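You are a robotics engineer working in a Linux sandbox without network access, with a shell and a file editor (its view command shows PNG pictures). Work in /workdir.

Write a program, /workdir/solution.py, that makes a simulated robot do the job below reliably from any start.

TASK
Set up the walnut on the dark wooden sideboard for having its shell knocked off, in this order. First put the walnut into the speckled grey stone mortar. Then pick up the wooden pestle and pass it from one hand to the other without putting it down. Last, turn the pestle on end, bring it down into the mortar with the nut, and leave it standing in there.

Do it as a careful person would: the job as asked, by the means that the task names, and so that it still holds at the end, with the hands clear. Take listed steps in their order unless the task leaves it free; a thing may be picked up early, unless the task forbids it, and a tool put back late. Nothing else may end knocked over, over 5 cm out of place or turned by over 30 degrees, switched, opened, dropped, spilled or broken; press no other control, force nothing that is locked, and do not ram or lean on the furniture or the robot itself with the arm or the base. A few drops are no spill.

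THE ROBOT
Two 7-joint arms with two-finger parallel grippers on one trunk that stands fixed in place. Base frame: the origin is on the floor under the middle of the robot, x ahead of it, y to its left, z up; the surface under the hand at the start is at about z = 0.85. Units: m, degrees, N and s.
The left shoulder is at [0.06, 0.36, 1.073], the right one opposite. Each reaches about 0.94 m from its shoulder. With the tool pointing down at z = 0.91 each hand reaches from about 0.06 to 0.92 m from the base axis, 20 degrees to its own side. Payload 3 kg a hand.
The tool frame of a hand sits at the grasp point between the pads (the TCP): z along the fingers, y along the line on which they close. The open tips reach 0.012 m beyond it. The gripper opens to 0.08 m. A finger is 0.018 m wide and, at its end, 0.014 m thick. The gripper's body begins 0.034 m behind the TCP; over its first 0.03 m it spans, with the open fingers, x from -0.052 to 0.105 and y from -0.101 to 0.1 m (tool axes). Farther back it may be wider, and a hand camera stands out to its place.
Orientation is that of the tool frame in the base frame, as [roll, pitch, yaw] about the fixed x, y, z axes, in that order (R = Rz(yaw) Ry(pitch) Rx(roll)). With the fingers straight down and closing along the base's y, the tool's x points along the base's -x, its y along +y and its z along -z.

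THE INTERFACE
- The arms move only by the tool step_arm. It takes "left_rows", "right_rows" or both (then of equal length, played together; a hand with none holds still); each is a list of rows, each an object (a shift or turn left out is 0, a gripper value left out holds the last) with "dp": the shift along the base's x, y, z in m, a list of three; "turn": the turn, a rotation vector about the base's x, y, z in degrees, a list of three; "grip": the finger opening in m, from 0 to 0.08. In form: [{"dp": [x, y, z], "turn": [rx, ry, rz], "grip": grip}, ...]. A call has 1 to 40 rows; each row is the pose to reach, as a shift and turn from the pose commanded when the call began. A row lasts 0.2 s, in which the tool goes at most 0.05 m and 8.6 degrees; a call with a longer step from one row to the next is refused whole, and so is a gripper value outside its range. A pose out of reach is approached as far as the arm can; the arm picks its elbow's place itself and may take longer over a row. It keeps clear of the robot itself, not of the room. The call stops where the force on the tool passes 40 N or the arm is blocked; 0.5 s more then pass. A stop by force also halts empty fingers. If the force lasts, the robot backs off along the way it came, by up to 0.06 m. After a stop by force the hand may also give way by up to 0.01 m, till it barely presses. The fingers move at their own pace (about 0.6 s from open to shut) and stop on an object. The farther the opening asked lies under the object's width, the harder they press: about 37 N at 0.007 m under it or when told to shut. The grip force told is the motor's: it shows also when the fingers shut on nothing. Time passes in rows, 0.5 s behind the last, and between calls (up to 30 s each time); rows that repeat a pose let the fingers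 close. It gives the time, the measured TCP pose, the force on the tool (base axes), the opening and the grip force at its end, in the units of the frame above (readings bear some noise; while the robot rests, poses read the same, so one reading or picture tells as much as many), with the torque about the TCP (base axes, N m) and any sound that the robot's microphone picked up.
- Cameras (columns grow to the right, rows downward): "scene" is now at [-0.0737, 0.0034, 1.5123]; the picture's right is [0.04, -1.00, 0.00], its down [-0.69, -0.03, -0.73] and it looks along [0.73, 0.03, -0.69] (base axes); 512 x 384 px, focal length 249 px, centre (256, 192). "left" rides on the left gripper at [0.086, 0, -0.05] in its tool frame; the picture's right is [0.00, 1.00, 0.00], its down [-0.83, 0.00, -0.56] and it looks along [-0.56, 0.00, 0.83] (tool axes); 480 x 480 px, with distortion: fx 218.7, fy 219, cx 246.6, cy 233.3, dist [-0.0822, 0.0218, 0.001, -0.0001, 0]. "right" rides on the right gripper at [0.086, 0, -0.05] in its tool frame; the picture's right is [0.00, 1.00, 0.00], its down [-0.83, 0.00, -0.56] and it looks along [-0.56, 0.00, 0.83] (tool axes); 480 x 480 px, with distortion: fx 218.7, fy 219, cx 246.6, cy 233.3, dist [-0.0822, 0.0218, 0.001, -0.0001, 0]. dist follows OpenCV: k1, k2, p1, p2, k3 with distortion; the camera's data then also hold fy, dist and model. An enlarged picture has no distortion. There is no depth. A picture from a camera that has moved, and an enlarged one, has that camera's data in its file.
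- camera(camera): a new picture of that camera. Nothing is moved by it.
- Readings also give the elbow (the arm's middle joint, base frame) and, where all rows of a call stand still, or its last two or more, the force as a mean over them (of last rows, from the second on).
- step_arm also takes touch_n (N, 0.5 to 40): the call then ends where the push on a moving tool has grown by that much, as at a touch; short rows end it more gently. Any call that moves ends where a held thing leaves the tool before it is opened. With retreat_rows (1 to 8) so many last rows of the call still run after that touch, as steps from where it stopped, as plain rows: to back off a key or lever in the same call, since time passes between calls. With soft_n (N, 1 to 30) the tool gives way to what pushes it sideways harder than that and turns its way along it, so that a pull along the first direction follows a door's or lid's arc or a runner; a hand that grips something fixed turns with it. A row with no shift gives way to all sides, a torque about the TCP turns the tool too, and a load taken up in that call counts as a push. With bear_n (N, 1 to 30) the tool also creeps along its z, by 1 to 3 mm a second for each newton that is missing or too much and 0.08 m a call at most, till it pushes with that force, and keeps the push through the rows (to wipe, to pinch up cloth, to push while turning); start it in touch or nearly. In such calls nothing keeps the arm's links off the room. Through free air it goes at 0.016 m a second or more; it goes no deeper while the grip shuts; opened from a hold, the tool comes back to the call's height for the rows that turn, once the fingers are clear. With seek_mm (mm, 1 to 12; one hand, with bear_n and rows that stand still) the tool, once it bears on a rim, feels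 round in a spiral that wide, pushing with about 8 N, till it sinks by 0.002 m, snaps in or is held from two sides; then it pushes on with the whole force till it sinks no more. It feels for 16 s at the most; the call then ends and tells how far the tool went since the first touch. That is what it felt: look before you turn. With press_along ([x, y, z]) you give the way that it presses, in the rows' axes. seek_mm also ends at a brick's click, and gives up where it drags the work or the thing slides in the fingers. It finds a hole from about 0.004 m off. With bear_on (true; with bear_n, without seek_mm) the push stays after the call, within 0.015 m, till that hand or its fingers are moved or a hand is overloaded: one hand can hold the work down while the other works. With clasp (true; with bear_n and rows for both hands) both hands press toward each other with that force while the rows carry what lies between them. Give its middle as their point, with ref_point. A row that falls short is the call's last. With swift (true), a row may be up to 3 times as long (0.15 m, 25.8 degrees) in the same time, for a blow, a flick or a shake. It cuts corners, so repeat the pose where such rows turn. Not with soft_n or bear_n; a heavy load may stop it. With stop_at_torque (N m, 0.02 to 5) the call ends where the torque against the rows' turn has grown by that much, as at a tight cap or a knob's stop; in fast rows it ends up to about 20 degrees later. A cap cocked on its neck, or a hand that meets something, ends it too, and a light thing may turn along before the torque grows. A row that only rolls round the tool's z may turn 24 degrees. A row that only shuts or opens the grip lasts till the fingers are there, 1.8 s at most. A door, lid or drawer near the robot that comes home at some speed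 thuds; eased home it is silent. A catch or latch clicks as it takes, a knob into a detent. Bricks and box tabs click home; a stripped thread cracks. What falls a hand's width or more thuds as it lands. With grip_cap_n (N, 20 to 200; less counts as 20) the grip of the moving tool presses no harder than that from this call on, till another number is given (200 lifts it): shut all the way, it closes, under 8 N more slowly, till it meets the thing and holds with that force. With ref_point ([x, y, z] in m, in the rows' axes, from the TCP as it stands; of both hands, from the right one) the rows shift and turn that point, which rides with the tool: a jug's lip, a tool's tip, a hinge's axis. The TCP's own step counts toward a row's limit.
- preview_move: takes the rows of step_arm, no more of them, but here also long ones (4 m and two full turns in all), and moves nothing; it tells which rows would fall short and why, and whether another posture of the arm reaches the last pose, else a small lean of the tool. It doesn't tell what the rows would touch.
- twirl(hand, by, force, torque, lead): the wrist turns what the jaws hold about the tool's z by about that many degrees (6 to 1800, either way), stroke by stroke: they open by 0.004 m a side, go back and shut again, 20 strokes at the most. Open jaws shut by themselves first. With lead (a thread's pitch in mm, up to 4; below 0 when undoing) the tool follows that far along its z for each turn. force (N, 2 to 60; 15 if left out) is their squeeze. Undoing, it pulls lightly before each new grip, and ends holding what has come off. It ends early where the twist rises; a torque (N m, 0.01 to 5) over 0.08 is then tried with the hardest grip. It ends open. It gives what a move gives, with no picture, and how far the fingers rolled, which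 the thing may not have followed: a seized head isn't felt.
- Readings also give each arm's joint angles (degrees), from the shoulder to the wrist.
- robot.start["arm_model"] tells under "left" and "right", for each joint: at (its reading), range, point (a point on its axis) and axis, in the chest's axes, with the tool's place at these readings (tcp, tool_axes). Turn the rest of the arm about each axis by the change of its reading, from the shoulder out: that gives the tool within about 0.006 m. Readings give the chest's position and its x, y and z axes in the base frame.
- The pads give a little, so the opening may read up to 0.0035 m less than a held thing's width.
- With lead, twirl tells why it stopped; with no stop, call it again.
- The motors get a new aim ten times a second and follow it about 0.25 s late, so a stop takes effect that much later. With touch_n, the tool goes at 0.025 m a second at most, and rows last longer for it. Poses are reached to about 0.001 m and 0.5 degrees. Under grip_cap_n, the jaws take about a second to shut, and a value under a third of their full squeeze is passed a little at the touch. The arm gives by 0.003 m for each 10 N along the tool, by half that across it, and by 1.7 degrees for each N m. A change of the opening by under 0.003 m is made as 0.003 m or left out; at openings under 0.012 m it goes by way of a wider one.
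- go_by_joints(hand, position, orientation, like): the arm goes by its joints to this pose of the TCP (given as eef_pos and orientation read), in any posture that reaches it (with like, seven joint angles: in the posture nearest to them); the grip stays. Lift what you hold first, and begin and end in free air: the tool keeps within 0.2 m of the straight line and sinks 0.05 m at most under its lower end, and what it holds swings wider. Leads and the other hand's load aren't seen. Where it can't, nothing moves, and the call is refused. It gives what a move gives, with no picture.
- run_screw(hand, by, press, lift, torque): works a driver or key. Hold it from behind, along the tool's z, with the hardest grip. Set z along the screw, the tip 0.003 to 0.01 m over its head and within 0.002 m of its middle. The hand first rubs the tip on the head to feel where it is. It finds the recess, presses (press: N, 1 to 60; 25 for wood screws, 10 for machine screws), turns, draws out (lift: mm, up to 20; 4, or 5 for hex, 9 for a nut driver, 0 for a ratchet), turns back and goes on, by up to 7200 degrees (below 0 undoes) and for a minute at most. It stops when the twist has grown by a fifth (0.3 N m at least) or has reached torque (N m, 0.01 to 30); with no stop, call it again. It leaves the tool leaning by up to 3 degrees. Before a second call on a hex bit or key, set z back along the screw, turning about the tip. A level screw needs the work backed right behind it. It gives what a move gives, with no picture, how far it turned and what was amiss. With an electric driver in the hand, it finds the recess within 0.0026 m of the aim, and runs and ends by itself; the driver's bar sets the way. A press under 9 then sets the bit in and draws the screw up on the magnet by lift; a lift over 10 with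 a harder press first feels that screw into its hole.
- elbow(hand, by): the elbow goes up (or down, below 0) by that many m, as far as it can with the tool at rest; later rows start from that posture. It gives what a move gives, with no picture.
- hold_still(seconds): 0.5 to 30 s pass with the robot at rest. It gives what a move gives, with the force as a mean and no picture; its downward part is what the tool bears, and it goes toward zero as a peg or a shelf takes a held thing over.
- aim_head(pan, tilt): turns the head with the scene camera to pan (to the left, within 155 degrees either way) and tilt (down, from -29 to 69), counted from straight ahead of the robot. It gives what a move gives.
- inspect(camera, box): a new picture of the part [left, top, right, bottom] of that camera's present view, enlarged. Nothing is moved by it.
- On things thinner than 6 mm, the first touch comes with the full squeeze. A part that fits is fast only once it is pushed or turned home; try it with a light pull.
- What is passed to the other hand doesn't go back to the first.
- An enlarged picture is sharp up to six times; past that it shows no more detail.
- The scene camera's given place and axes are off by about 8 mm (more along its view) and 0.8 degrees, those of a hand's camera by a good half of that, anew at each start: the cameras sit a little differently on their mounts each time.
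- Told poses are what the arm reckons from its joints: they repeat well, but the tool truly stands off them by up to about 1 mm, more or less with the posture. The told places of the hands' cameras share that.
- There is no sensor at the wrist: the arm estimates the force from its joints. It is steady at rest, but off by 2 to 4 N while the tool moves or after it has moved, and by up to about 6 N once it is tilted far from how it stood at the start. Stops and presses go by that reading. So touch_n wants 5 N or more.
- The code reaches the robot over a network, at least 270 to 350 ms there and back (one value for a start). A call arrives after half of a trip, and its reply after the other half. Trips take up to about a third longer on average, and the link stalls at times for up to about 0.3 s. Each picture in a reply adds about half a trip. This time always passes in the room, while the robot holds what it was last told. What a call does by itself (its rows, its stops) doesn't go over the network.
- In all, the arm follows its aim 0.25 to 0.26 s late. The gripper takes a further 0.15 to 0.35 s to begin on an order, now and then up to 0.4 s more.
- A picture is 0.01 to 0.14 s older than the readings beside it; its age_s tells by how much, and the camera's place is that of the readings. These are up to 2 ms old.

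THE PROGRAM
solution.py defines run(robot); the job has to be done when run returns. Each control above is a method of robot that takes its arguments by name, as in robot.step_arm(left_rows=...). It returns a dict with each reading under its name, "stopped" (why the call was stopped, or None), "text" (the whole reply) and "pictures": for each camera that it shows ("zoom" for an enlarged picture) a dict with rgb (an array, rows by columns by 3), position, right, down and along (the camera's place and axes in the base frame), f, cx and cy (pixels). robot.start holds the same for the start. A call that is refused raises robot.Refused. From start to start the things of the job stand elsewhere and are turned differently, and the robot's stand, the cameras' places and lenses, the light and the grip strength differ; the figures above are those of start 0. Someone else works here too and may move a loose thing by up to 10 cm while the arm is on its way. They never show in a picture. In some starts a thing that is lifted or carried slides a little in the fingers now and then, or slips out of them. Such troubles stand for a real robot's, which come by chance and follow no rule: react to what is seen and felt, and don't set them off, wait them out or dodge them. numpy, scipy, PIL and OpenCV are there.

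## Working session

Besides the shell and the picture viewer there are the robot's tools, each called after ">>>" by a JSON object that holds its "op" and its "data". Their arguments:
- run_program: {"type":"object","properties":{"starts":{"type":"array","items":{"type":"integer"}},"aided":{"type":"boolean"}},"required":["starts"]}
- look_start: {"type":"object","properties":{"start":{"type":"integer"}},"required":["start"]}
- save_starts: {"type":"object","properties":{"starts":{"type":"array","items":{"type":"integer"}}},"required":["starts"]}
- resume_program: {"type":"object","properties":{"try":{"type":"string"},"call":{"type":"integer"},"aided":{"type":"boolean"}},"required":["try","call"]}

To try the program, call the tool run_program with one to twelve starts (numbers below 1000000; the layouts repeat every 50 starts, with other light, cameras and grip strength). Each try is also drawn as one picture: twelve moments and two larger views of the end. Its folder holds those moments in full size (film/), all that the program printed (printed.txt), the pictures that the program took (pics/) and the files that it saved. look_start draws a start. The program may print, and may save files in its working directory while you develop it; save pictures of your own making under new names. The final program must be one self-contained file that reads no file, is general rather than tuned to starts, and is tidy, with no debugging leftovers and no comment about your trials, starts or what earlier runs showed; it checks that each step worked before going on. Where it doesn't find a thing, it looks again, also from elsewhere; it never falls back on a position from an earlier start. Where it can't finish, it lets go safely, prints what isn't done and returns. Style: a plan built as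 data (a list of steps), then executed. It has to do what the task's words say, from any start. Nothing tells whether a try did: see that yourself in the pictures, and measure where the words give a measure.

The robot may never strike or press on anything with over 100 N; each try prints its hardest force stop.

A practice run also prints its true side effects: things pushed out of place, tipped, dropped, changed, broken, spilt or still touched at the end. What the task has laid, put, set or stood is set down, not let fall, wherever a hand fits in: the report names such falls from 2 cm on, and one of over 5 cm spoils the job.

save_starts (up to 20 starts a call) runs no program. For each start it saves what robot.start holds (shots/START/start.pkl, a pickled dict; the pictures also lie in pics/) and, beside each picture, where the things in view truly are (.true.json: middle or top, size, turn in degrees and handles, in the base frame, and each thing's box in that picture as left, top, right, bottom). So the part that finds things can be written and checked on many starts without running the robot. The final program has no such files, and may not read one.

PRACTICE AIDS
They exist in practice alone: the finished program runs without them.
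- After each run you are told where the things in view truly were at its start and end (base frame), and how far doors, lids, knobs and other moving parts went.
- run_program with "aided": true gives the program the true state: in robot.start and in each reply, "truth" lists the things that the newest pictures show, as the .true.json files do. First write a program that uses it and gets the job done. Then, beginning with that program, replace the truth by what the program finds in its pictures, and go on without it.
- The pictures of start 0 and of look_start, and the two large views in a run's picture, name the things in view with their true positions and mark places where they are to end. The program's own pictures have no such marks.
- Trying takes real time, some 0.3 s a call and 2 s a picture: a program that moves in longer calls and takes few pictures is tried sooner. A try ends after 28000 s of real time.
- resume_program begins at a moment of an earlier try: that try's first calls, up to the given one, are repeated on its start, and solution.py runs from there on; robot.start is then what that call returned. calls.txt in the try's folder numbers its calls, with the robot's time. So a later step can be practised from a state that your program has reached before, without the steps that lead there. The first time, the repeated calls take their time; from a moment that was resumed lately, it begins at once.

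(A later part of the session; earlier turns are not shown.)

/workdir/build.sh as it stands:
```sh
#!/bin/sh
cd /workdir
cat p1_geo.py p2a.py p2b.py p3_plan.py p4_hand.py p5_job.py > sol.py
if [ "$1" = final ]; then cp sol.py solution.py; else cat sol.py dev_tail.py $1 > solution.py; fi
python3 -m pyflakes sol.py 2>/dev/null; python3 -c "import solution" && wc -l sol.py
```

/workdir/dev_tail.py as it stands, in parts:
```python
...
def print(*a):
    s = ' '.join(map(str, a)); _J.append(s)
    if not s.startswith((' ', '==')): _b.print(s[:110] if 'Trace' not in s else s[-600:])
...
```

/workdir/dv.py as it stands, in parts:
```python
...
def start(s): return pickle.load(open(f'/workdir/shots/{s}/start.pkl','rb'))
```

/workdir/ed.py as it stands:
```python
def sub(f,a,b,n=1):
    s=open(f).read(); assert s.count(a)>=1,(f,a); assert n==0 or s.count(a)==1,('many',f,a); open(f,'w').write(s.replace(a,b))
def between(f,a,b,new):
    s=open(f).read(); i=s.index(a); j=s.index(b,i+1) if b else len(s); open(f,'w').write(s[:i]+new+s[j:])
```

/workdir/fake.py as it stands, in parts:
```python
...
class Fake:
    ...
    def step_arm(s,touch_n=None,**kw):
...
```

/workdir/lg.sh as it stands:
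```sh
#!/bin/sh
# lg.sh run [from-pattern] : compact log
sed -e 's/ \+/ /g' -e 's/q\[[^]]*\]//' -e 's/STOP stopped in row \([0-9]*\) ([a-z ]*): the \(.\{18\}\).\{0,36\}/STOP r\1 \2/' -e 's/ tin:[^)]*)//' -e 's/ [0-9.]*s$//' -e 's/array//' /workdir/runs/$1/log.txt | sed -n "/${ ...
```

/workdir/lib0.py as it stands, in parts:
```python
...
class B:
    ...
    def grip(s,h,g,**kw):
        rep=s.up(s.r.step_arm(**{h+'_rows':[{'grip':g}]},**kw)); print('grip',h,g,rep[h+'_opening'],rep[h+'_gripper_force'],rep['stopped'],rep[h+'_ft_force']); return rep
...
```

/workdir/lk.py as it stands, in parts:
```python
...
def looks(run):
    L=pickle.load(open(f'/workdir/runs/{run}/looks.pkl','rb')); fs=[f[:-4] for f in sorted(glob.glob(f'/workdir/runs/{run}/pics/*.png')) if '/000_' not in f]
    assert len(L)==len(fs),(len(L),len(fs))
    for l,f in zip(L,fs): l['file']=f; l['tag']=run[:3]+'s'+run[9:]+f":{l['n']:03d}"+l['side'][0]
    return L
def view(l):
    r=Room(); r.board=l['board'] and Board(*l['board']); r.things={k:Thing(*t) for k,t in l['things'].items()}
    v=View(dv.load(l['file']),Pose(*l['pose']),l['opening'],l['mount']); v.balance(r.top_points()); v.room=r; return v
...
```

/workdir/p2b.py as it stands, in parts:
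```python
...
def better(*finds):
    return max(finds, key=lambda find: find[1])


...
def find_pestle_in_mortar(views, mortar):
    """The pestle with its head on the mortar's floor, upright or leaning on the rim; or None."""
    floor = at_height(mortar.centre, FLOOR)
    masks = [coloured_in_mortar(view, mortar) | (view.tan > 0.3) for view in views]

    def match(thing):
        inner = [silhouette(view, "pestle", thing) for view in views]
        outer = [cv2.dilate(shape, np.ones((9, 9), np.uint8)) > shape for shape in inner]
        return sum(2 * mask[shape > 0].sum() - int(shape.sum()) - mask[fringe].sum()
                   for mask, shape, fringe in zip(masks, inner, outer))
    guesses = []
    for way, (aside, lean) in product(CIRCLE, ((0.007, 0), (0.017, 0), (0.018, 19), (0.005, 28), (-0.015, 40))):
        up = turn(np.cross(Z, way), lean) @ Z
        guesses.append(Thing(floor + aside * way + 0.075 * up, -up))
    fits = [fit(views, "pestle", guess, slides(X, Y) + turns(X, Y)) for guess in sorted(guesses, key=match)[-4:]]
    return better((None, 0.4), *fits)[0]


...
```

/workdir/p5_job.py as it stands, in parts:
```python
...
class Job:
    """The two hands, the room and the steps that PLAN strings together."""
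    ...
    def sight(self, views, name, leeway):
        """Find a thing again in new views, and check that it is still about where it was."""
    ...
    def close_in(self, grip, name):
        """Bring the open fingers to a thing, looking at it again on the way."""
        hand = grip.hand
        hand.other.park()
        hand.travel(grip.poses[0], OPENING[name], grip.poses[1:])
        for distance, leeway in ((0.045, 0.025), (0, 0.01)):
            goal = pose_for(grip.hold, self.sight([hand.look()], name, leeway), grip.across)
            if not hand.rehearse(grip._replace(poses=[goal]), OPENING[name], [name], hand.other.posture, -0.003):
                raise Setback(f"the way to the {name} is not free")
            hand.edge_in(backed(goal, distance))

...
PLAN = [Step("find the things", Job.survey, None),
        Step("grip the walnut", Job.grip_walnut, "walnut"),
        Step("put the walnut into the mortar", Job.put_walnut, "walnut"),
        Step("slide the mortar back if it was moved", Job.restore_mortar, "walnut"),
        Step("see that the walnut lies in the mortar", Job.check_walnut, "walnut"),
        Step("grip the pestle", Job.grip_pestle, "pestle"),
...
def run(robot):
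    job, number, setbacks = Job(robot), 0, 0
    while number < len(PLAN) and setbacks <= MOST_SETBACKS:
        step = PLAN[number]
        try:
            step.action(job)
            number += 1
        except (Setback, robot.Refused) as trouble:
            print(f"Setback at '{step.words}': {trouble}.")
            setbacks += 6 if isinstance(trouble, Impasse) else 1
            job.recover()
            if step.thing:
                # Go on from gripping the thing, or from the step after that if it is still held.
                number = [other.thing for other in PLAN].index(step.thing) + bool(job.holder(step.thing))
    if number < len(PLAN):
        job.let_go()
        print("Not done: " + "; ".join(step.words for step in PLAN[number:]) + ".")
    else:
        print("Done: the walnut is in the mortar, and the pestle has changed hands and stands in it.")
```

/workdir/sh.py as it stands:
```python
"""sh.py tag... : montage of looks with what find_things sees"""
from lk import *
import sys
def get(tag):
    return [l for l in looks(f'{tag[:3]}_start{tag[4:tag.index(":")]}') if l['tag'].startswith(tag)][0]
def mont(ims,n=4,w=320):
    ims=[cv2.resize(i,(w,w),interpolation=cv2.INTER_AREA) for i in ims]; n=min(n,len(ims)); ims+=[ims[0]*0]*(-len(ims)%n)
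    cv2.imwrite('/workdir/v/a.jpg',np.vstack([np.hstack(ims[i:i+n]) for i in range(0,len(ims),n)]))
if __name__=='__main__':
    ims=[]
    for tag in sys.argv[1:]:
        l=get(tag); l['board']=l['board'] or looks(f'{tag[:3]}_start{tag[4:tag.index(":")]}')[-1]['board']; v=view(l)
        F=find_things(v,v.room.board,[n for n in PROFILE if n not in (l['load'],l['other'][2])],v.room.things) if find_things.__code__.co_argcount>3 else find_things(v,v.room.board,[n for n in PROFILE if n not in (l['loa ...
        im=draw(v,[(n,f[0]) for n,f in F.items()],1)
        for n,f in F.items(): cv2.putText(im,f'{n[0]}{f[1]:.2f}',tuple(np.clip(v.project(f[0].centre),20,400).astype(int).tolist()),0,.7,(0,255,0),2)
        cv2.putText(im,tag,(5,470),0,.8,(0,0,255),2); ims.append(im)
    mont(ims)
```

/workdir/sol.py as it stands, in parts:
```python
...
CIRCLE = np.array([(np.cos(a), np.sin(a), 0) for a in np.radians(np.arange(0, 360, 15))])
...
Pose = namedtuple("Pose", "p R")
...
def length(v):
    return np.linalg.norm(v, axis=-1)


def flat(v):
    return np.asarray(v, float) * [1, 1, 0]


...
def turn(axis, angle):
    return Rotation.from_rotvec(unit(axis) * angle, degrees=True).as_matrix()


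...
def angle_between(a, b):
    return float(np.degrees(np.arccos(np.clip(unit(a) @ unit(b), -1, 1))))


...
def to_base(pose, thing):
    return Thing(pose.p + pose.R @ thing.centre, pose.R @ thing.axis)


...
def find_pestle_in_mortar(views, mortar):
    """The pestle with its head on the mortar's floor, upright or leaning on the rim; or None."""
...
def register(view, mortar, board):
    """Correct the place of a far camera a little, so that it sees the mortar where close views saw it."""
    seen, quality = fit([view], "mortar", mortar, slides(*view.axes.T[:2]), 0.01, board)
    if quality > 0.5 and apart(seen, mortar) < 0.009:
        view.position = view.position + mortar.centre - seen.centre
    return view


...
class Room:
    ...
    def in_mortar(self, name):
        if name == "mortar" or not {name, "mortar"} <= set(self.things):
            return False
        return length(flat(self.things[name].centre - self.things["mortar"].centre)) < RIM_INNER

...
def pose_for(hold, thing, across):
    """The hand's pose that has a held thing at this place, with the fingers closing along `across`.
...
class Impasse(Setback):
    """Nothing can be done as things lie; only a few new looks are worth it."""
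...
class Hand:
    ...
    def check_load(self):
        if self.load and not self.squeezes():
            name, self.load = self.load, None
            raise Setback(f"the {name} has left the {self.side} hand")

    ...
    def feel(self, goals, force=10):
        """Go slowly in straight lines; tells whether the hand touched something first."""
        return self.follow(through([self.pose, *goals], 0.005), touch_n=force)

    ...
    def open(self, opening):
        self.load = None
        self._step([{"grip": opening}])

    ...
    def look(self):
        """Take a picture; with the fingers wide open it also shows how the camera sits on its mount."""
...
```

```bash
cd /workdir && cat > mk_x.py <<'E'
"""mk_x.py start:variant ... -> x_fault.py (fault injection tail for practice only)"""
import sys,dv
m={round(dv.start(int(a.split(':')[0]))['left_eef_pos'][0],4):a.split(':')[1] for a in sys.argv[1:]}
open('x_fault.py','w').write('''
_VAR = %r
_done = set()
def _var(job):
    x = job.robot.start['left_eef_pos'][0]; k = min(_VAR, key=lambda k: abs(k - x)); return _VAR[k]
def _once(job, v):
    if _var(job) == v and v not in _done:
        _done.add(v); print('INJECT', v); return True
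def _drop(job, hand):
    job.readings.update(job.robot.step_arm(**{hand.side + '_rows': [{'grip': 0.06}]})); hand.check_load()
_pw0, _lp0, _mh0 = Job.post_watch, Job.lower_pestle, Job.measure_hold
def _pw1(job, hand, other):
    if _once(job, 'afterpass'): _drop(job, hand.other)
    if _var(job) == 'giveup': raise Impasse('injected')
    _pw0(job, hand, other)
def _lp1(job, hand, across):
    if _once(job, 'upright'): _drop(job, hand)
    _lp0(job, hand, across)
    if _once(job, 'lean'):
        t = to_base(hand.pose, hand.hold); foot = t.centre + 0.07 * t.axis + 0.003 * Z
        for a in (8, 16, 24):
            if a == 8: P = hand.pose
            R = turn(P.R[:, 1], a * np.sign(np.cross(P.R[:, 1], Z) @ flat(P.R[:, 2])))
            hand.feel([Pose(foot + R @ (P.p - foot) + 0.004 * Z, R @ P.R)], 15)
Job.post_watch, Job.lower_pestle = _pw1, _lp1
''' % m)
E
python3 mk_x.py 12:afterpass 16:upright 24:lean 10:giveup && ./build.sh x_fault.py
```

```text
1598 sol.py
```

>>> {"op": "run_program", "data": {"starts": [12,16,24,10], "aided": true}}

```text
start 12: the program ran to its end; ended at 190 s after 77 calls; force stops 0; side effects: none; picture: runs/023_start12/film.png
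truly, at the start (base frame, m): walnut middle [0.725, -0.205, 0.865], turned -153.0 degrees; mortar middle [0.699, 0.019, 0.895], turned 144.0 degrees; boxwood pestle middle [0.512, 0.187, 0.866], turned -125.0 degrees; mortar top [0.699, 0.019, 0.874], turned 144.0 degrees; felt polishing block middle [0.517, -0.18, 0.872], turned -91.0 degrees; beeswax tin middle [0.53, -0.06, 0.865], turned -91.0 degrees; record player plug middle [0.829, 0.343, 0.97], turned -91.0 degrees; tone arm middle [0.546, 0.452, 0.969], turned to 0.0 degrees (shut 0.0, open 48.0); coffee bowl middle [0.724, 0.205, 1.585], turned -91.0 degrees; coffee bowl middle [0.728, 0.375, 1.585], turned -91.0 degrees; coffee bowl middle [0.72, 0.035, 1.585], turned -91.0 degrees; record player cord middle [0.792, 0.412, 0.87]
truly, at the end (base frame, m): walnut middle [0.718, 0.021, 0.889], turned -152.0 degrees; mortar middle [0.699, 0.019, 0.895], turned 144.0 degrees; boxwood pestle middle [0.682, 0.023, 0.948], turned -14.0 degrees; mortar top [0.699, 0.019, 0.874], turned 144.0 degrees; tone arm middle [0.546, 0.452, 0.969], turned to 0.0 degrees (shut 0.0, open 48.0); record player knob middle [0.362, 0.464, 0.896], turned to 0.0 degrees (shut 0.0, open 90.0); record platter middle [0.546, 0.655, 0.945], turned to -0.0 degrees (shut 0.0, open 360.0); record player middle [0.545, 0.61, 0.904], turned -91.0 degrees; felt polishing block middle [0.517, -0.18, 0.872], turned -91.0 degrees
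truly, parts that move: tone arm turns from 0 (shut) to 48 (open) degrees: 0 at the start, 0 to 0 on the way, 0 at the end; record player knob turns from 0 (shut) to 90 (open) degrees: 0 at the start, 0 to 0 on the way, 0 at the end; record platter turns from 0 (shut) to 360 (open) degrees: -0 at the start, -0 to -0 on the way, -0 at the end; right sideboard drawer slides from 0 (shut) to 316 (open) mm: 0 at the start, 0 to 0 on the way, 0 at the end; middle sideboard drawer slides from 0 (shut) to 316 (open) mm: 0 at the start, 0 to 0 on the way, 0 at the end
INJECT afterpass
Setback at 'stand the pestle in the mortar': the pestle has left the left hand.
Setback at 'stand the pestle in the mortar': the pestle has left the left hand.
Done: the walnut is in the mortar, and the pestle has changed hands and stands in it.

start 16: the program ran to its end; ended at 171 s after 69 calls; force stops 0; side effects: none; picture: runs/023_start16/film.png
truly, at the start (base frame, m): walnut middle [0.516, 0.01, 0.865], turned -47.0 degrees; mortar middle [0.651, 0.013, 0.895], turned 71.0 degrees; boxwood pestle middle [0.589, 0.183, 0.866], turned 174.0 degrees; mortar top [0.651, 0.013, 0.874], turned 71.0 degrees; tone arm middle [0.567, 0.446, 0.969], turned to 0.0 degrees (shut 0.0, open 48.0); record player plug middle [0.85, 0.337, 0.97], turned -91.0 degrees; record player knob middle [0.382, 0.458, 0.896], turned to 0.0 degrees (shut 0.0, open 90.0); felt polishing block middle [0.418, -0.144, 0.872], turned -91.0 degrees; record platter middle [0.566, 0.649, 0.945], turned to -0.0 degrees (shut 0.0, open 360.0); record player middle [0.565, 0.604, 0.904], turned -91.0 degrees; coffee bowl middle [0.737, -0.141, 1.585], turned -91.0 degrees; coffee bowl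 middle [0.749, 0.369, 1.585], turned -91.0 degrees; record player cord middle [0.813, 0.406, 0.87]; beeswax tin middle [0.431, -0.024, 0.865], turned -91.0 degrees; coffee bowl middle [0.745, 0.199, 1.585], turned -91.0 degrees
truly, at the end (base frame, m): mortar middle [0.651, 0.013, 0.895], turned 71.0 degrees; boxwood pestle middle [0.634, 0.014, 0.948], turned -82.0 degrees; mortar top [0.651, 0.013, 0.874], turned 71.0 degrees; tone arm middle [0.567, 0.446, 0.969], turned to 0.0 degrees (shut 0.0, open 48.0); record player knob middle [0.382, 0.458, 0.896], turned to 0.0 degrees (shut 0.0, open 90.0); record platter middle [0.566, 0.649, 0.945], turned to -0.0 degrees (shut 0.0, open 360.0); record player middle [0.565, 0.604, 0.904], turned -91.0 degrees
truly, parts that move: tone arm turns from 0 (shut) to 48 (open) degrees: 0 at the start, 0 to 0 on the way, 0 at the end; record player knob turns from 0 (shut) to 90 (open) degrees: 0 at the start, 0 to 0 on the way, 0 at the end; record platter turns from 0 (shut) to 360 (open) degrees: -0 at the start, -0 to -0 on the way, -0 at the end; right sideboard drawer slides from 0 (shut) to 316 (open) mm: 0 at the start, 0 to 0 on the way, 0 at the end; middle sideboard drawer slides from 0 (shut) to 316 (open) mm: 0 at the start, 0 to 0 on the way, 0 at the end
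INJECT upright
Setback at 'stand the pestle in the mortar': the pestle has left the left hand.
Done: the walnut is in the mortar, and the pestle has changed hands and stands in it.

start 24: the program ran to its end; ended at 341 s after 186 calls; force stops 0; side effects: none; picture: runs/023_start24/film.png
truly, at the start (base frame, m): walnut middle [0.634, -0.086, 0.865], turned -138.0 degrees; mortar middle [0.658, 0.102, 0.895], turned 25.0 degrees; boxwood pestle middle [0.435, 0.345, 0.866], turned -175.0 degrees; mortar top [0.658, 0.102, 0.874], turned 25.0 degrees; tone arm middle [0.506, 0.524, 0.969], turned to 0.0 degrees (shut 0.0, open 48.0); felt polishing block middle [0.436, -0.069, 0.872], turned -84.0 degrees; record player knob middle [0.321, 0.511, 0.896], turned to 0.0 degrees (shut 0.0, open 90.0); beeswax tin middle [0.433, 0.051, 0.865], turned -84.0 degrees
truly, at the end (base frame, m): mortar middle [0.659, 0.102, 0.895], turned 25.0 degrees; boxwood pestle middle [0.681, 0.104, 0.933], turned -177.0 degrees; tone arm middle [0.506, 0.524, 0.969], turned to 0.0 degrees (shut 0.0, open 48.0); record player knob middle [0.321, 0.511, 0.896], turned to 0.0 degrees (shut 0.0, open 90.0); record platter middle [0.478, 0.725, 0.945], turned to -0.0 degrees (shut 0.0, open 360.0); record player middle [0.483, 0.68, 0.904], turned -84.0 degrees; record player plug middle [0.801, 0.454, 0.97], turned -84.0 degrees; record player cord middle [0.755, 0.517, 0.87]
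truly, parts that move: tone arm turns from 0 (shut) to 48 (open) degrees: 0 at the start, 0 to 0 on the way, 0 at the end; record player knob turns from 0 (shut) to 90 (open) degrees: 0 at the start, 0 to 0 on the way, 0 at the end; right sideboard drawer slides from 0 (shut) to 316 (open) mm: 0 at the start, 0 to 0 on the way, 0 at the end; middle sideboard drawer slides from 0 (shut) to 316 (open) mm: 0 at the start, 0 to 0 on the way, 0 at the end; record platter turns from 0 (shut) to 360 (open) degrees: -0 at the start, -0 to -0 on the way, -0 at the end; left sideboard drawer slides from 0 (shut) to 316 (open) mm: -0 at the start, -0 to -0 on the way, -0 at the end
INJECT lean
Setback at 'see that the pestle stays standing': the pestle leans by 51 degrees.
Setback at 'grip the pestle': the pestle is 1 cm from where it was.
Setback at 'grip the pestle': the pestle is 1 cm from where it was.
Setback at 'grip the pestle': the pestle is 1 cm from where it was.
Setback at 'grip the pestle': the pestle is 1 cm from where it was.
Setback at 'grip the pestle': the pestle is 1 cm from where it was.
Setback at 'grip the pestle': the pestle is 1 cm from where it was.
Setback at 'grip the pestle': the pestle is 2 cm from where it was.
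Setback at 'grip the pestle': the pestle is 1 cm from where it was.
Setback at 'grip the pestle': the pestle is 1 cm from where it was.
Setback at 'grip the pestle': the pestle is 1 cm from where it was.
Setback at 'grip the pestle': the pestle is 1 cm from where it was.
Setback at 'grip the pestle': the pestle is 1 cm from where it was.
Setback at 'grip the pestle': the pestle is 1 cm from where it was.
Setback at 'grip the pestle': the pestle is 1 cm from where it was.
Setback at 'grip the pestle': the pestle is 1 cm from where it was.
Setback at 'grip the pestle': the pestle is 1 cm from where it was.
Setback at 'grip the pestle': the pestle is 1 cm from where it was.
Setback at 'grip the pestle': the pestle is 1 cm from where it was.
Setback at 'grip the pestle': the pestle is 1 cm from where it was.
Setback at 'grip the pestle': the pestle is 1 cm from where it was.
Setback at 'grip the pestle': the pestle is 1 cm from where it was.
Setback at 'grip the pestle': the pestle is 1 cm from where it was.
Setback at 'grip the pestle': the pestle is 1 cm from where it was.
Not done: grip the pestle; lift the pestle and pass it to the other hand; stand the pestle in the mortar; see

start 10: the program ran to its end; ended at 106 s after 46 calls; force stops 0; side effects: none; picture: runs/023_start10/film.png
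truly, at the start (base frame, m): walnut middle [0.563, 0.002, 0.865], turned 159.0 degrees; mortar middle [0.781, 0.061, 0.895], turned -77.0 degrees; boxwood pestle middle [0.453, 0.095, 0.866], turned 71.0 degrees; tone arm middle [0.539, 0.514, 0.969], turned to 0.0 degrees (shut 0.0, open 48.0); felt polishing block middle [0.471, -0.173, 0.872], turned -84.0 degrees; beeswax tin middle [0.469, -0.052, 0.865], turned -84.0 degrees; record player knob middle [0.355, 0.503, 0.896], turned to 0.0 degrees (shut 0.0, open 90.0)
truly, at the end (base frame, m): mortar middle [0.781, 0.061, 0.895], turned -77.0 degrees; boxwood pestle middle [0.583, 0.091, 0.866], turned 90.0 degrees; mortar top [0.781, 0.061, 0.874], turned -77.0 degrees; tone arm middle [0.539, 0.514, 0.969], turned to 0.0 degrees (shut 0.0, open 48.0); record player knob middle [0.355, 0.503, 0.896], turned to 0.0 degrees (shut 0.0, open 90.0); record platter middle [0.514, 0.715, 0.945], turned to -0.0 degrees (shut 0.0, open 360.0); record player middle [0.519, 0.67, 0.904], turned -84.0 degrees; felt polishing block middle [0.471, -0.173, 0.872], turned -84.0 degrees
truly, parts that move: tone arm turns from 0 (shut) to 48 (open) degrees: 0 at the start, 0 to 0 on the way, 0 at the end; record player knob turns from 0 (shut) to 90 (open) degrees: 0 at the start, 0 to 0 on the way, 0 at the end; right sideboard drawer slides from 0 (shut) to 316 (open) mm: 0 at the start, 0 to 0 on the way, 0 at the end; middle sideboard drawer slides from 0 (shut) to 316 (open) mm: 0 at the start, 0 to 0 on the way, 0 at the end; record platter turns from 0 (shut) to 360 (open) degrees: -0 at the start, -0 to -0 on the way, -0 at the end
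Setback at 'stand the pestle in the mortar': injected.
Setback at 'stand the pestle in the mortar': injected.
Setback at 'stand the pestle in the mortar': injected.
Setback at 'stand the pestle in the mortar': injected.
Not done: lift the pestle and pass it to the other hand; stand the pestle in the mortar; see that the pestle s
```

```bash
cd /workdir && ./lg.sh 023_start24 'INJECT' | head -48; echo; ./lg.sh 023_start16 'INJECT' | head -24
```

```text
INJECT lean
 44 t109 L n10 [657 101 992] o20.8/24 F[-0.8 -4.4 -2.5]  walnut@[0.679, 0.103, 0.889]/-157/0 pestle@[0.653, 0.101, 0.951]/-179/81 
 45 t112 L n10 [672 101 990] o20.8/24 F[-0.2 -1. 0.3]  walnut@[0.681, 0.103, 0.889]/-158/0 pestle@[0.662, 0.101, 0.95]/-179/73 
 46 t115 L n10 [687 102 985] o20.8/24 F[-2. -1.9 0.6]  walnut@[0.681, 0.102, 0.89]/-157/1 pestle@[0.671, 0.101, 0.947]/-179/63 
 47 t117 L n1 [687 102 984] o26.0/0 F[ 0.1 -1.5 -0.4]  pestle@[0.681, 0.104, 0.933]/-177/41 
 49 t120 L n1 [687 102 984] o49.9/0 F[-0.1 -1.8 -0.4]  
 50 t122 L n6 [ 674 103 1074] o49.9/0 F[ 0.9 -1.8 -2. ]  
== see that the pestle stays standing (cpu 12s)
 53 look right mount [ 6. 2.2 -10.6 -0.5] q1.00
 in mortar pestle:[ 0.5 0.2 -1.5] yaw -176.5/-177.0 tilt 39.2/41 50.8
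Setback at 'see that the pestle stays standing': the pestle leans by 51 degrees.
== grip the pestle (cpu 12s)
 55 t132 R n16 [ 421 -520 1150] o80.0/0 F[0.4 1.6 0.8]  
 56 t134 L n3 [ 719 106 1031] o55.9/0 F[-0.9 -2.3 -0.3]  
 found mortar:[-0.1 0.5 0. ](0.86)
 in mortar pestle:[-1.3 -0.2 -1.5] yaw -176.7/-177.0 tilt 38.3/41 51.7
 58 t137 L n6 [ 718 106 1006] o55.9/0 F[-0.1 0.1 -0.2]  
 found mortar:[-0.2 0.3 0. ](0.62)
 in mortar pestle:[ 5.9 8.1 -1.5] yaw 173.4/-177.0 tilt 43.7/41 46.3
Setback at 'grip the pestle': the pestle is 1 cm from where it was.
 61 t141 L n2 [ 718 107 1030] o55.9/0 F[ 0.8 -2. -0.2]  
== grip the pestle (cpu 14s)
 62 t142 L n2 [ 717 109 1034] o55.9/0 F[ 1.5 -1.7 0.2]  
 found mortar:[-0.2 0.9 0. ](0.76)
 in mortar pestle:[-0.8 1.1 -1.5] yaw -177.5/-177.0 tilt 38.6/41 51.4
 64 t147 L n11 [ 717 110 1006] o55.9/0 F[ 1.7 -1.7 -0.6]  
 found mortar:[-0.5 0.6 0. ](0.68)
 in mortar pestle:[ 7.9 7.9 -1.5] yaw 173.6/-177.0 tilt 45.6/41 44.4
Setback at 'grip the pestle': the pestle is 1 cm from where it was.
 67 t151 L n3 [ 717 109 1034] o55.9/0 F[ 0.8 -2.1 -2.3]  
== grip the pestle (cpu 15s)
 68 t152 L n1 [ 715 109 1035] o55.9/0 F[ 0.7 -1.5 0.4]  
 found mortar:[-0.2 0.6 0. ](0.78)
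 in mortar pestle:[-0.8 0.7 -1.5] yaw -177.3/-177.0 tilt 38.6/41 51.4
 70 t157 L n12 [ 718 110 1006] o55.9/0 F[ 0.3 -1.7 0.3]  
 found mortar:[-0.2 0.5 0. ](0.70)
 in mortar pestle:[ 6. 7.4 -1.5] yaw 174.4/-177.0 tilt 43.9/41 46.1
Setback at 'grip the pestle': the pestle is 1 cm from where it was.
 73 t161 L n4 [ 714 109 1034] o55.9/0 F[ 1.3 -0.7 -0.7]  
== grip the pestle (cpu 17s)
 74 t162 L n1 [ 716 108 1034] o55.9/0 F[ 0.6 -2.6 -0.3]  
 found mortar:[-0.1 0.9 0. ](0.70)
 in mortar pestle:[-0.8 1.2 -1.5] yaw -177.5/-177.0 tilt 38.7/41 51.3
 76 t166 L n10 [ 717 111 1006] o55.9/0 F[ 1.8 -1.2 0.1]  
 found mortar:[-0.3 0.5 0. ](0.71)
 in mortar pestle:[ 4.6 6.4 -1.5] yaw 175.5/-177.0 tilt 43.0/41 47.0
Setback at 'grip the pestle': the pestle is 1 cm from where it was.
 79 t170 L n3 [ 716 108 1034] o55.9/0 F[ 0.3 -0.6 -2.1]  

INJECT upright
 40 t95 L n1 [ 569 15 1079] o59.7/0 F[ 0.2 1.2 -1.4]  pestle@[0.46, 0.068, 0.875]/5/132 tin@[0.43, -0.025, 0.865]/-92/0 
Setback at 'stand the pestle in the mortar': the pestle has left the left hand.
 41 hold_still pestle@[0.442, 0.129, 0.866]/5/45
== grip the pestle (cpu 13s)
 42 t101 R n16 [ 420 -521 1149] o80.1/0 F[-0.1 -1.2 2.6]  
 43 t106 L n24 [ 466 179 1175] o79.8/0 F[ 1. 1.3 -0.1]  
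 44 t108 L n6 [ 440 220 1200] o79.8/0 F[-0.9 0.8 -0.1]  
 45 look left mount [ 0.7 1.9 -1.9 -0.2] q1.00
 found mortar:[-2.3 0.9 0. ](1.00) pestle:[-0.4 0.7 -0. ] yaw 5.0/5.0 tilt 2.6/45(0.95) block:[0.2 2.2 0. ](0.65)
 46 t112 L n8 [364 123 985] o55.8/0 F[ 0.9 1.4 -0.6]  
 found pestle:[-0.3 -0.2 -0. ] yaw 4.8/5.0 tilt 2.6/45(0.95)
 48 t118 L n16 [384 124 909] o55.8/0 F[-1. 1.3 0. ]  
 found pestle:[ 0.2 -0.1 -0. ] yaw 4.8/5.0 tilt 2.6/45(0.96)
 50 t122 L n10 [398 126 866] o55.8/0 F[ 0.6 1.1 -0.2]  
 51 t123 L n1 [398 126 866] o20.7/20 F[ 0.6 0.6 -0.2]  
 52 t126 L n8 [364 122 984] o20.7/19 F[ 0.3 1.3 -1.1]  pestle@[0.408, 0.126, 0.984]/5/45 
== lift the pestle and pass it to the other hand (cpu 16s)
== stand the pestle in the mortar (cpu 16s)
 53 t130 R n16 [ 635 -158 1140] o80.1/0 F[-0.9 0.7 0.8]  pestle@[0.409, 0.126, 0.983]/5/45 
 54 t136 L n24 [ 512 43 1052] o20.7/20 F[-0.1 1.8 -1.7]  pestle@[0.512, 0.011, 1.021]/-95/103 
 55 t139 L n9 [ 568 13 1078] o20.7/20 F[-2.5 1.1 -3. ]  pestle@[0.571, 0.014, 1.033]/29/90 
 57 camera pestle@[0.572, 0.015, 1.033]/48/90
 57 look right mount [-2.8 -2. 6.9 -0.1] q1.00
```

```bash
cd /workdir && python3 - <<'E'
from ed import *
sub('p5_job.py','''            goal = pose_for(grip.hold, self.sight([hand.look()], name, leeway), grip.across)
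''','''            if distance or not self.room.in_mortar(name):       # from close by, the mortar's inside is hidden
                goal = pose_for(grip.hold, self.sight([hand.look()], name, leeway), grip.across)
''')
sub('p5_job.py','''for step in PLAN[number:]) + ".")''','''for step in PLAN[PLAN.index(step):]) + ".")''')
E
python3 mk_x.py 24:lean 5:lean 8:lean && ./build.sh x_fault.py
```

```text
1599 sol.py
```

>>> {"op": "run_program", "data": {"starts": [24,5,8], "aided": true}}

```text
start 24: the program ran to its end; ended at 184 s after 78 calls; force stops 1, the hardest at 51 N; side effects: none; picture: runs/024_start24/film.png
truly, at the start (base frame, m): walnut middle [0.634, -0.086, 0.865], turned -138.0 degrees; mortar middle [0.658, 0.102, 0.895], turned 25.0 degrees; boxwood pestle middle [0.435, 0.345, 0.866], turned -175.0 degrees; mortar top [0.658, 0.102, 0.874], turned 25.0 degrees; tone arm middle [0.506, 0.524, 0.969], turned to 0.0 degrees (shut 0.0, open 48.0); felt polishing block middle [0.436, -0.069, 0.872], turned -84.0 degrees; record player knob middle [0.321, 0.511, 0.896], turned to 0.0 degrees (shut 0.0, open 90.0); beeswax tin middle [0.433, 0.051, 0.865], turned -84.0 degrees
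truly, at the end (base frame, m): mortar middle [0.659, 0.102, 0.895], turned 25.0 degrees; boxwood pestle middle [0.643, 0.104, 0.948], turned -127.0 degrees; tone arm middle [0.506, 0.524, 0.969], turned to 0.0 degrees (shut 0.0, open 48.0); record player knob middle [0.321, 0.511, 0.896], turned to 0.0 degrees (shut 0.0, open 90.0); record platter middle [0.478, 0.725, 0.945], turned to -0.0 degrees (shut 0.0, open 360.0); record player middle [0.483, 0.68, 0.904], turned -84.0 degrees; record player plug middle [0.801, 0.454, 0.97], turned -84.0 degrees; record player cord middle [0.755, 0.517, 0.87]
truly, parts that move: tone arm turns from 0 (shut) to 48 (open) degrees: 0 at the start, 0 to 0 on the way, 0 at the end; record player knob turns from 0 (shut) to 90 (open) degrees: 0 at the start, 0 to 0 on the way, 0 at the end; right sideboard drawer slides from 0 (shut) to 316 (open) mm: 0 at the start, 0 to 0 on the way, 0 at the end; middle sideboard drawer slides from 0 (shut) to 316 (open) mm: 0 at the start, 0 to 0 on the way, 0 at the end; record platter turns from 0 (shut) to 360 (open) degrees: -0 at the start, -0 to -0 on the way, -0 at the end; left sideboard drawer slides from 0 (shut) to 316 (open) mm: -0 at the start, -0 to -0 on the way, -0 at the end
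INJECT lean
Setback at 'see that the pestle stays standing': the pestle leans by 51 degrees.
Setback at 'grip the pestle': the left hand was stopped on its way.
Done: the walnut is in the mortar, and the pestle has changed hands and stands in it.

start 5: the program ran to its end; ended at 139 s after 59 calls; force stops 0; side effects: none; picture: runs/024_start5/film.png
truly, at the start (base frame, m): walnut middle [0.557, -0.189, 0.865], turned -127.0 degrees; mortar middle [0.787, 0.079, 0.895], turned 11.0 degrees; boxwood pestle middle [0.633, 0.033, 0.866], turned -99.0 degrees; tone arm middle [0.563, 0.469, 0.969], turned to 0.0 degrees (shut 0.0, open 48.0); record player plug middle [0.849, 0.366, 0.97], turned -90.0 degrees; felt polishing block middle [0.379, -0.163, 0.872], turned -90.0 degrees; record player knob middle [0.379, 0.477, 0.896], turned to 0.0 degrees (shut 0.0, open 90.0); record player cord middle [0.81, 0.434, 0.87]; middle sideboard drawer middle [0.548, 0.317, 0.722], slid to 0.0 (shut 0.0, open 0.316); beeswax tin middle [0.389, -0.043, 0.865], turned -90.0 degrees
truly, at the end (base frame, m): walnut middle [0.809, 0.085, 0.89], turned -108.0 degrees; mortar middle [0.788, 0.081, 0.895], turned 11.0 degrees; boxwood pestle middle [0.803, 0.081, 0.945], turned -168.0 degrees; mortar top [0.788, 0.081, 0.874], turned 11.0 degrees; tone arm middle [0.563, 0.469, 0.969], turned to 0.0 degrees (shut 0.0, open 48.0); record player knob middle [0.379, 0.477, 0.896], turned to 0.0 degrees (shut 0.0, open 90.0); record platter middle [0.559, 0.672, 0.945], turned to -0.0 degrees (shut 0.0, open 360.0); record player middle [0.559, 0.627, 0.904], turned -90.0 degrees
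truly, parts that move: tone arm turns from 0 (shut) to 48 (open) degrees: 0 at the start, 0 to 0 on the way, 0 at the end; record player knob turns from 0 (shut) to 90 (open) degrees: 0 at the start, 0 to 0 on the way, 0 at the end; middle sideboard drawer slides from 0 (shut) to 316 (open) mm: 0 at the start, 0 to 0 on the way, 0 at the end; right sideboard drawer slides from 0 (shut) to 316 (open) mm: 0 at the start, 0 to 0 on the way, 0 at the end; record platter turns from 0 (shut) to 360 (open) degrees: -0 at the start, -0 to -0 on the way, -0 at the end
INJECT lean
Setback at 'see that the pestle stays standing': the pestle leans by 34 degrees.
Done: the walnut is in the mortar, and the pestle has changed hands and stands in it.

start 8: the program ran to its end; ended at 168 s after 79 calls; force stops 0; side effects: none; picture: runs/024_start8/film.png
truly, at the start (base frame, m): walnut middle [0.741, -0.139, 0.865], turned -117.0 degrees; mortar middle [0.717, 0.021, 0.895], turned -44.0 degrees; boxwood pestle middle [0.389, 0.234, 0.866], turned -123.0 degrees; tone arm middle [0.534, 0.45, 0.969], turned to 0.0 degrees (shut 0.0, open 48.0); beeswax tin middle [0.397, -0.104, 0.865], turned -91.0 degrees; felt polishing block middle [0.384, -0.224, 0.872], turned -91.0 degrees; record player plug middle [0.818, 0.342, 0.97], turned -91.0 degrees; record player knob middle [0.35, 0.462, 0.896], turned to 0.0 degrees (shut 0.0, open 90.0); record player cord middle [0.78, 0.41, 0.87]; record platter middle [0.533, 0.653, 0.945], turned to -0.0 degrees (shut 0.0, open 360.0); record player middle [0.532, 0.608, 0.904], turned -91.0 degrees; right sideboard drawer middle [0.508, -0.062, 0.722], slid to 0.0 (shut 0.0, open 0.316)
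truly, at the end (base frame, m): walnut middle [0.74, 0.024, 0.89], turned -139.0 degrees; mortar middle [0.718, 0.021, 0.895], turned -43.0 degrees; boxwood pestle middle [0.741, 0.022, 0.933], turned -173.0 degrees; mortar top [0.718, 0.021, 0.874], turned -43.0 degrees; tone arm middle [0.534, 0.45, 0.969], turned to 0.0 degrees (shut 0.0, open 48.0); record platter middle [0.533, 0.653, 0.945], turned to -0.0 degrees (shut 0.0, open 360.0); record player knob middle [0.35, 0.462, 0.896], turned to 0.0 degrees (shut 0.0, open 90.0); record player middle [0.532, 0.608, 0.904], turned -91.0 degrees; felt polishing block middle [0.384, -0.224, 0.872], turned -91.0 degrees
truly, parts that move: tone arm turns from 0 (shut) to 48 (open) degrees: 0 at the start, 0 to 0 on the way, 0 at the end; record player knob turns from 0 (shut) to 90 (open) degrees: 0 at the start, 0 to 0 on the way, 0 at the end; record platter turns from 0 (shut) to 360 (open) degrees: -0 at the start, -0 to -0 on the way, -0 at the end; right sideboard drawer slides from 0 (shut) to 316 (open) mm: 0 at the start, 0 to 0 on the way, 0 at the end; middle sideboard drawer slides from 0 (shut) to 316 (open) mm: 0 at the start, 0 to 0 on the way, 0 at the end
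INJECT lean
Setback at 'see that the pestle stays standing': the pestle leans by 50 degrees.
Setback at 'see that the pestle stays standing': the pestle leans by 49 degrees.
Setback at 'see that the pestle stays standing': the pestle leans by 49 degrees.
Setback at 'see that the pestle stays standing': the pestle leans by 50 degrees.
Setback at 'see that the pestle stays standing': the pestle leans by 50 degrees.
Setback at 'see that the pestle stays standing': the pestle leans by 50 degrees.
Done: the walnut is in the mortar, and the pestle has changed hands and stands in it.
```

```bash
cd /workdir && ./lg.sh 024_start24 'leans by' | head -30; echo; ./lg.sh 024_start5 'INJECT' | head -40; grep -A3 'INJECT' runs/024_start8/log.txt | head -1;  ./lg.sh 024_start8 'INJECT' | sed -n 5,16p
```

```text
Setback at 'see that the pestle stays standing': the pestle leans by 51 degrees.
== grip the pestle (cpu 13s)
 55 t131 R n16 [ 420 -521 1150] o80.0/0 F[-0.2 1.7 1.4]  
 56 t133 L n3 [ 720 98 1032] o55.9/0 F[ 1.3 -1.6 0.1]  
 found mortar:[-0.6 1.4 0. ](0.77)
 in mortar pestle:[-0.9 2.1 -0.5] yaw 177.1/178.0 tilt 38.2/39 51.8
 58 t136 L n6 [ 717 99 1006] o55.9/0 F[-0.3 -2.9 0.8]  
 59 t139 L n10 [714 99 960] o55.9/0 F[-0.5 -2.8 1.3]  
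 60 t141 L n1 [714 99 960] o21.1/24 F[-0.4 -2.5 1.1]  pestle@[0.681, 0.101, 0.932]/177/39 
 61 t143 L n6 [731 95 988] o21.1/24 F[ 0. -2.3 -2.5]  STOP r5 force on the tool gs pestle@[0.697, 0.096, 0.96]/178/39 
Setback at 'grip the pestle': the left hand was stopped on its way.
== lift the pestle and pass it to the other hand (cpu 13s)
== stand the pestle in the mortar (cpu 13s)
 63 t149 R n16 [ 644 -69 1140] o80.0/0 F[-0.4 -0.4 -0.6]  
 64 t152 L n14 [ 577 103 1078] o21.1/24 F[ 1.3 -4.4 -0.3]  pestle@[0.578, 0.103, 1.035]/101/90 
 66 look right mount [ 6. 3.5 -9.6 -0.4] q1.00
 held pestle:[-0.2 1.1 -2.2] yaw 158.7/104.0 tilt 89.2/90 (([-32.4, -1.2, 31.8]), -48.0, 0.0)
 found mortar:[0.1 0.3 0. ](0.91) block:[-4.2 -0.2 0. ](0.58)
 in mortar walnut:[-0.3 -0.1 -0.5]
 67 t157 L n7 [ 640 103 1037] o21.1/24 F[ 0.3 -2.9 -1.7]  pestle@[0.642, 0.103, 0.993]/31/90 
 68 t161 L n14 [641 104 992] o21.0/24 F[-0.2 -4.1 -0.2]  STOP r14 force on the tool  pestle@[0.643, 0.104, 0.948]/122/90 
 69 t162 L n1 [641 104 992] o26.0/0 F[ 0.7 -2.6 -0.8]  
 71 t166 L n1 [641 104 992] o49.9/0 F[ 0.8 -2.5 -0.8]  
 72 t168 L n6 [ 574 105 1052] o49.9/0 F[ 1. -3.8 -2.7]  
== see that the pestle stays standing (cpu 15s)
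 75 look right mount [ 6. 3.5 -9.6 -0.4] q1.00
 in mortar pestle:[1.7 0.9 1. ] yaw -10.9/-127.0 tilt 87.8/90 2.2
== take the hands clear (cpu 15s)
 76 t177 L n24 [ 459 415 1125] o49.9/0 F[ 1.8 -3. -0.8]  
 77 t180 L n8 [ 419 520 1150] o49.9/0 F[ 1.1 -2.5 -1.4]  

INJECT lean
 43 t106 L n10 [785 80 996] o22.0/17 F[0.1 1.8 0.7]  walnut@[0.808, 0.085, 0.889]/-108/0 pestle@[0.781, 0.079, 0.952]/-172/82 
 44 t109 L n10 [800 83 993] o22.0/18 F[-0.4 1.3 0.5]  walnut@[0.809, 0.085, 0.89]/-108/0 pestle@[0.79, 0.081, 0.949]/-170/74 
 45 t112 L n10 [811 83 990] o22.0/17 F[-0.2 0.7 0.3]  STOP r10 force on the tool  pestle@[0.796, 0.079, 0.948]/-169/67 
 46 t113 L n1 [811 83 990] o27.0/0 F[-0.3 1.6 0.3]  pestle@[0.803, 0.081, 0.945]/-168/59 
 48 t116 L n1 [811 83 990] o50.0/0 F[-0.2 1.6 0.3]  
 49 t119 L n6 [ 754 74 1058] o50.0/0 F[0.2 1.9 1.2]  
== see that the pestle stays standing (cpu 15s)
 52 look right mount [-4.3 3.7 0.2 0.4] q1.00
 in mortar pestle:[ 3.5 -0.4 -13.5] yaw -167.5/-168.0 tilt 56.0/59 34.0
Setback at 'see that the pestle stays standing': the pestle leans by 34 degrees.
== grip the pestle (cpu 15s)
== lift the pestle and pass it to the other hand (cpu 16s)
== stand the pestle in the mortar (cpu 16s)
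== see that the pestle stays standing (cpu 16s)
 56 look right mount [-4.3 3.7 0.2 0.4] q1.00
 in mortar pestle:[ 1. -1.2 4. ] yaw -168.4/-168.0 tilt 77.4/59 12.6
== take the hands clear (cpu 16s)
 57 t133 L n24 [ 486 430 1132] o50.0/0 F[ 1.1 0. -0.2]  
 58 t135 L n6 [ 420 520 1150] o50.0/0 F[ 0.6 0.6 -0.6]  
 59 t139 R n13 [ 420 -520 1150] o79.9/0 F[ 0.2 -0.2 0.2]  
Done: the walnut is in the mortar, and the pestle has changed hands and stands in it.
INJECT lean
 46 t114 L n1 [746 18 991] o25.7/0 F[-3.5 -1.7 2.5]  pestle@[0.741, 0.022, 0.933]/-173/39 
 48 t117 L n1 [746 18 991] o49.7/0 F[-3.4 -1.7 2.4]  
 49 t119 L n6 [ 706 19 1073] o49.7/0 F[0. 0.5 3.5]  
== see that the pestle stays standing (cpu 15s)
 52 look right mount [ 4.1 -0.5 -3. -0.1] q1.00
 in mortar pestle:[-0.6 -1.2 -1.5] yaw -173.5/-173.0 tilt 40.4/39 49.6
Setback at 'see that the pestle stays standing': the pestle leans by 50 degrees.
== grip the pestle (cpu 15s)
== lift the pestle and pass it to the other hand (cpu 15s)
== stand the pestle in the mortar (cpu 15s)
== see that the pestle stays standing (cpu 15s)
 56 look right mount [ 4.1 -0.5 -3. -0.1] q1.00
```

```bash
cd /workdir && cat lk.py t_two.py; ls runs | tr '\n' ' '
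```

```text
"""recorded looks of a run as Views"""
import pickle,glob,os,dv,numpy as np
from sol import *
np.set_printoptions(precision=1,suppress=True,linewidth=220)
def looks(run):
    L=pickle.load(open(f'/workdir/runs/{run}/looks.pkl','rb')); fs=[f[:-4] for f in sorted(glob.glob(f'/workdir/runs/{run}/pics/*.png')) if '/000_' not in f]
    assert len(L)==len(fs),(len(L),len(fs))
    for l,f in zip(L,fs): l['file']=f; l['tag']=run[:3]+'s'+run[9:]+f":{l['n']:03d}"+l['side'][0]
    return L
def view(l):
    r=Room(); r.board=l['board'] and Board(*l['board']); r.things={k:Thing(*t) for k,t in l['things'].items()}
    v=View(dv.load(l['file']),Pose(*l['pose']),l['opening'],l['mount']); v.balance(r.top_points()); v.room=r; return v
def true(l,n):
    t=l['truth'].get(n)
    if not t: return None
    if n!='pestle': return Thing(np.array(t['centre']),Z)
    a,e=np.radians([t['yaw'],t['tilt']]); e=.04 if t['centre'][2]<.869 else e if t['tilt']<4 else -e
    return Thing(np.array(t['centre']),np.array([np.cos(a)*abs(np.cos(e)),np.sin(a)*abs(np.cos(e)),np.sin(e)]))
def draw(v,items,z=2):
    im=cv2.resize(np.clip(v.rgb,0,255).astype(np.uint8),None,fx=z,fy=z,interpolation=cv2.INTER_CUBIC)[:,:,::-1].copy()
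    for (n,t),c in zip(items,[(0,255,0),(255,0,255),(255,255,0),(0,0,255)]*3):
        if t is not None:
            for p in (v.project(outline(v,n,t)[0])+.5)*z-.5: cv2.circle(im,tuple(np.round(p).astype(int).tolist()),1,c,-1)
    return im
def all_looks(pat='0*'):
    out=[]
    for d in sorted(glob.glob(f'/workdir/runs/{pat}/looks.pkl')):
        seen=[]
        try: L=looks(d.split('/')[-2])
        except AssertionError: continue
        for l in L:
            key=np.r_[l['pose'][0]*20,l['pose'][1].ravel()*3,l['side']=='left',l['opening']*50,*[np.array(t['centre'])*20 for n,t in sorted(l['truth'].items()) if n in('walnut','pestle','mortar')]]
            if l['truth'] and not any(len(k)==len(key) and np.abs(k-key).max()<.3 for k in seen): seen.append(key); out.append(l)
            l['board']=l['board'] or next((m['board'] for m in L if m['board']),None)
    return out
from sh import *
ims=[]
for tag in sys.argv[1:]:
    l=get(tag); m=get(tag[:-3]+f'{int(tag[-3:])+1:03d}'); V=[view(l),view(m)]; pose=Pose(*l['pose'])
    r=find_held_pestle(V,pose,Thing(*l['hold'])) if l['load'] else find_pestle_in_mortar(V,V[0].room.things['mortar'])
    for v in V:
        im=draw(v,[('pestle',r)],2); c=(v.project(true(l,'pestle').centre)*2).astype(int); k=int(min(240,v.scale(true(l,'pestle').centre)*.25)); c=np.clip(c,k,960-k); ims.append(im[c[1]-k:c[1]+k,c[0]-k:c[0]+k])
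mont(ims,4,300)
003_start0 004_start0 005_start13 006_start0 007_start0 007_start15 008_start0 009_start22 010_start2 010_start4 010_start5 010_start6 010_start7 010_start9 011_start9 012_start9 013_start9 014_start2 015_start4 015_start6 015_start9 016_start9 017_start0 017_start1 017_start10 017_start2 017_start5 017_start7 018_start1 018_start5 018_start7 018_start9 019_start14 019_start17 019_start19 019_start20 019_start22 019_start7 020_start1 020_start8 021_start11 021_start25 021_start27 021_start28 021_start29 021_start3 021_start4 021_start6 022_start13 022_start18 023_start10 023_start12 023_start16 023_start24 024_start24 024_start5 024_start8 
```

```bash
cd /workdir && cat > t_stand.py <<'E'
"""standing check on recorded pairs of looks"""
from lk import *
import sys,time
out=[]
for d in sorted(glob.glob('runs/0*/looks.pkl')):
    run=d.split('/')[1]
    if int(run[:3])<18 or (len(sys.argv)>1 and int(run[:3])%2!=int(sys.argv[1])): continue
    try: L=looks(run)
    except AssertionError: continue
    n=0
    for l,m in zip(L,L[1:]):
        T=l['truth']
        if m['n']==l['n']+1 and not l['load'] and not m['load'] and T and length(flat(np.array(T['pestle']['centre'])-T['mortar']['centre']))<.04 and n<2:
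            n+=1; V=[view(l),view(m)]; V[1].hands.append((Pose(*l['pose']),l['opening'])); M=V[0].room.things['mortar']; register(V[1],M,V[0].room.board)
            t0=time.time(); r=find_pestle_in_mortar(V,M)
            out.append(f"{l['tag']} {abs(90-T['pestle']['tilt'])}->{r and round(angle_between(r.axis,-Z))}")
print('; '.join(out),f'{time.time()-t0:.1f}s')
E
export OMP_NUM_THREADS=1; python3 t_stand.py 0 & python3 t_stand.py 1; wait
```

```text
018s1:048l 0->1; 018s5:048l 0->5; 018s9:067l 0->3; 020s1:081l 0->4; 020s8:057l 0->1; 022s13:081l 0->1; 022s18:078l 0->5; 024s24:052l 51->51; 024s24:074l 0->2; 024s5:051l 31->34; 024s5:055l 31->13; 024s8:051l 51->50; 024s8:055l 51->49 0.2s
019s14:047l 0->3; 019s17:087r 0->1; 019s19:047l 0->10; 019s20:063r 0->13; 019s22:064l 0->2; 019s7:071l 0->9; 021s11:048l 0->1; 021s25:053l 0->2; 021s27:048r 0->4; 021s28:051r 0->4; 021s29:048l 0->5; 021s3:048r 0->2; 021s4:049l 0->1; 021s6:048l 0->6; 023s12:072l 0->2; 023s16:065l 0->1; 023s24:052l 49->51 0.2s
```

```bash
cd /workdir && python3 - <<'E'
from ed import *
sub('p2b.py','''    guesses = []
    for way, (aside, lean) in product(CIRCLE, ((0.007, 0), (0.017, 0), (0.018, 19), (0.005, 28), (-0.015, 40))):''','''    guesses, stances = [], ((0.007, 0), (0.017, 0), (0.018, 19), (0.005, 28), (-0.022, 31), (-0.015, 40), (-0.03, 49))
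    for way, (aside, lean) in product(CIRCLE, stances):''')
E
./build.sh; export OMP_NUM_THREADS=1; python3 t_stand.py 0 & python3 t_stand.py 1; wait
python3 - <<'E'
from ed import *
sub('p2b.py','''    return better((None, 0.4), *fits)[0]''','''    return better((None, 0), *((pestle, quality * max(match(pestle), 1)) for pestle, quality in fits if quality > 0.4))[0]''')
E
./build.sh; python3 t_stand.py 0 & python3 t_stand.py 1; wait
```

```text
1599 sol.py
018s1:048l 0->1; 018s5:048l 0->5; 018s9:067l 0->3; 020s1:081l 0->4; 020s8:057l 0->1; 022s13:081l 0->1; 022s18:078l 0->5; 024s24:052l 51->51; 024s24:074l 0->2; 024s5:051l 31->32; 024s5:055l 31->32; 024s8:051l 51->50; 024s8:055l 51->49 0.3s
019s14:047l 0->3; 019s17:087r 0->1; 019s19:047l 0->10; 019s20:063r 0->13; 019s22:064l 0->2; 019s7:071l 0->9; 021s11:048l 0->1; 021s25:053l 0->2; 021s27:048r 0->4; 021s28:051r 0->4; 021s29:048l 0->5; 021s3:048r 0->2; 021s4:049l 0->1; 021s6:048l 0->6; 023s12:072l 0->2; 023s16:065l 0->1; 023s24:052l 49->51 0.3s
1599 sol.py
018s1:048l 0->1; 018s5:048l 0->5; 018s9:067l 0->3; 020s1:081l 0->4; 020s8:057l 0->1; 022s13:081l 0->0; 022s18:078l 0->5; 024s24:052l 51->51; 024s24:074l 0->2; 024s5:051l 31->32; 024s5:055l 31->32; 024s8:051l 51->50; 024s8:055l 51->49 0.3s
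019s14:047l 0->2; 019s17:087r 0->1; 019s19:047l 0->8; 019s20:063r 0->5; 019s22:064l 0->2; 019s7:071l 0->9; 021s11:048l 0->1; 021s25:053l 0->2; 021s27:048r 0->4; 021s28:051r 0->4; 021s29:048l 0->5; 021s3:048r 0->2; 021s4:049l 0->1; 021s6:048l 0->6; 023s12:072l 0->2; 023s16:065l 0->1; 023s24:052l 49->51 0.3s
```

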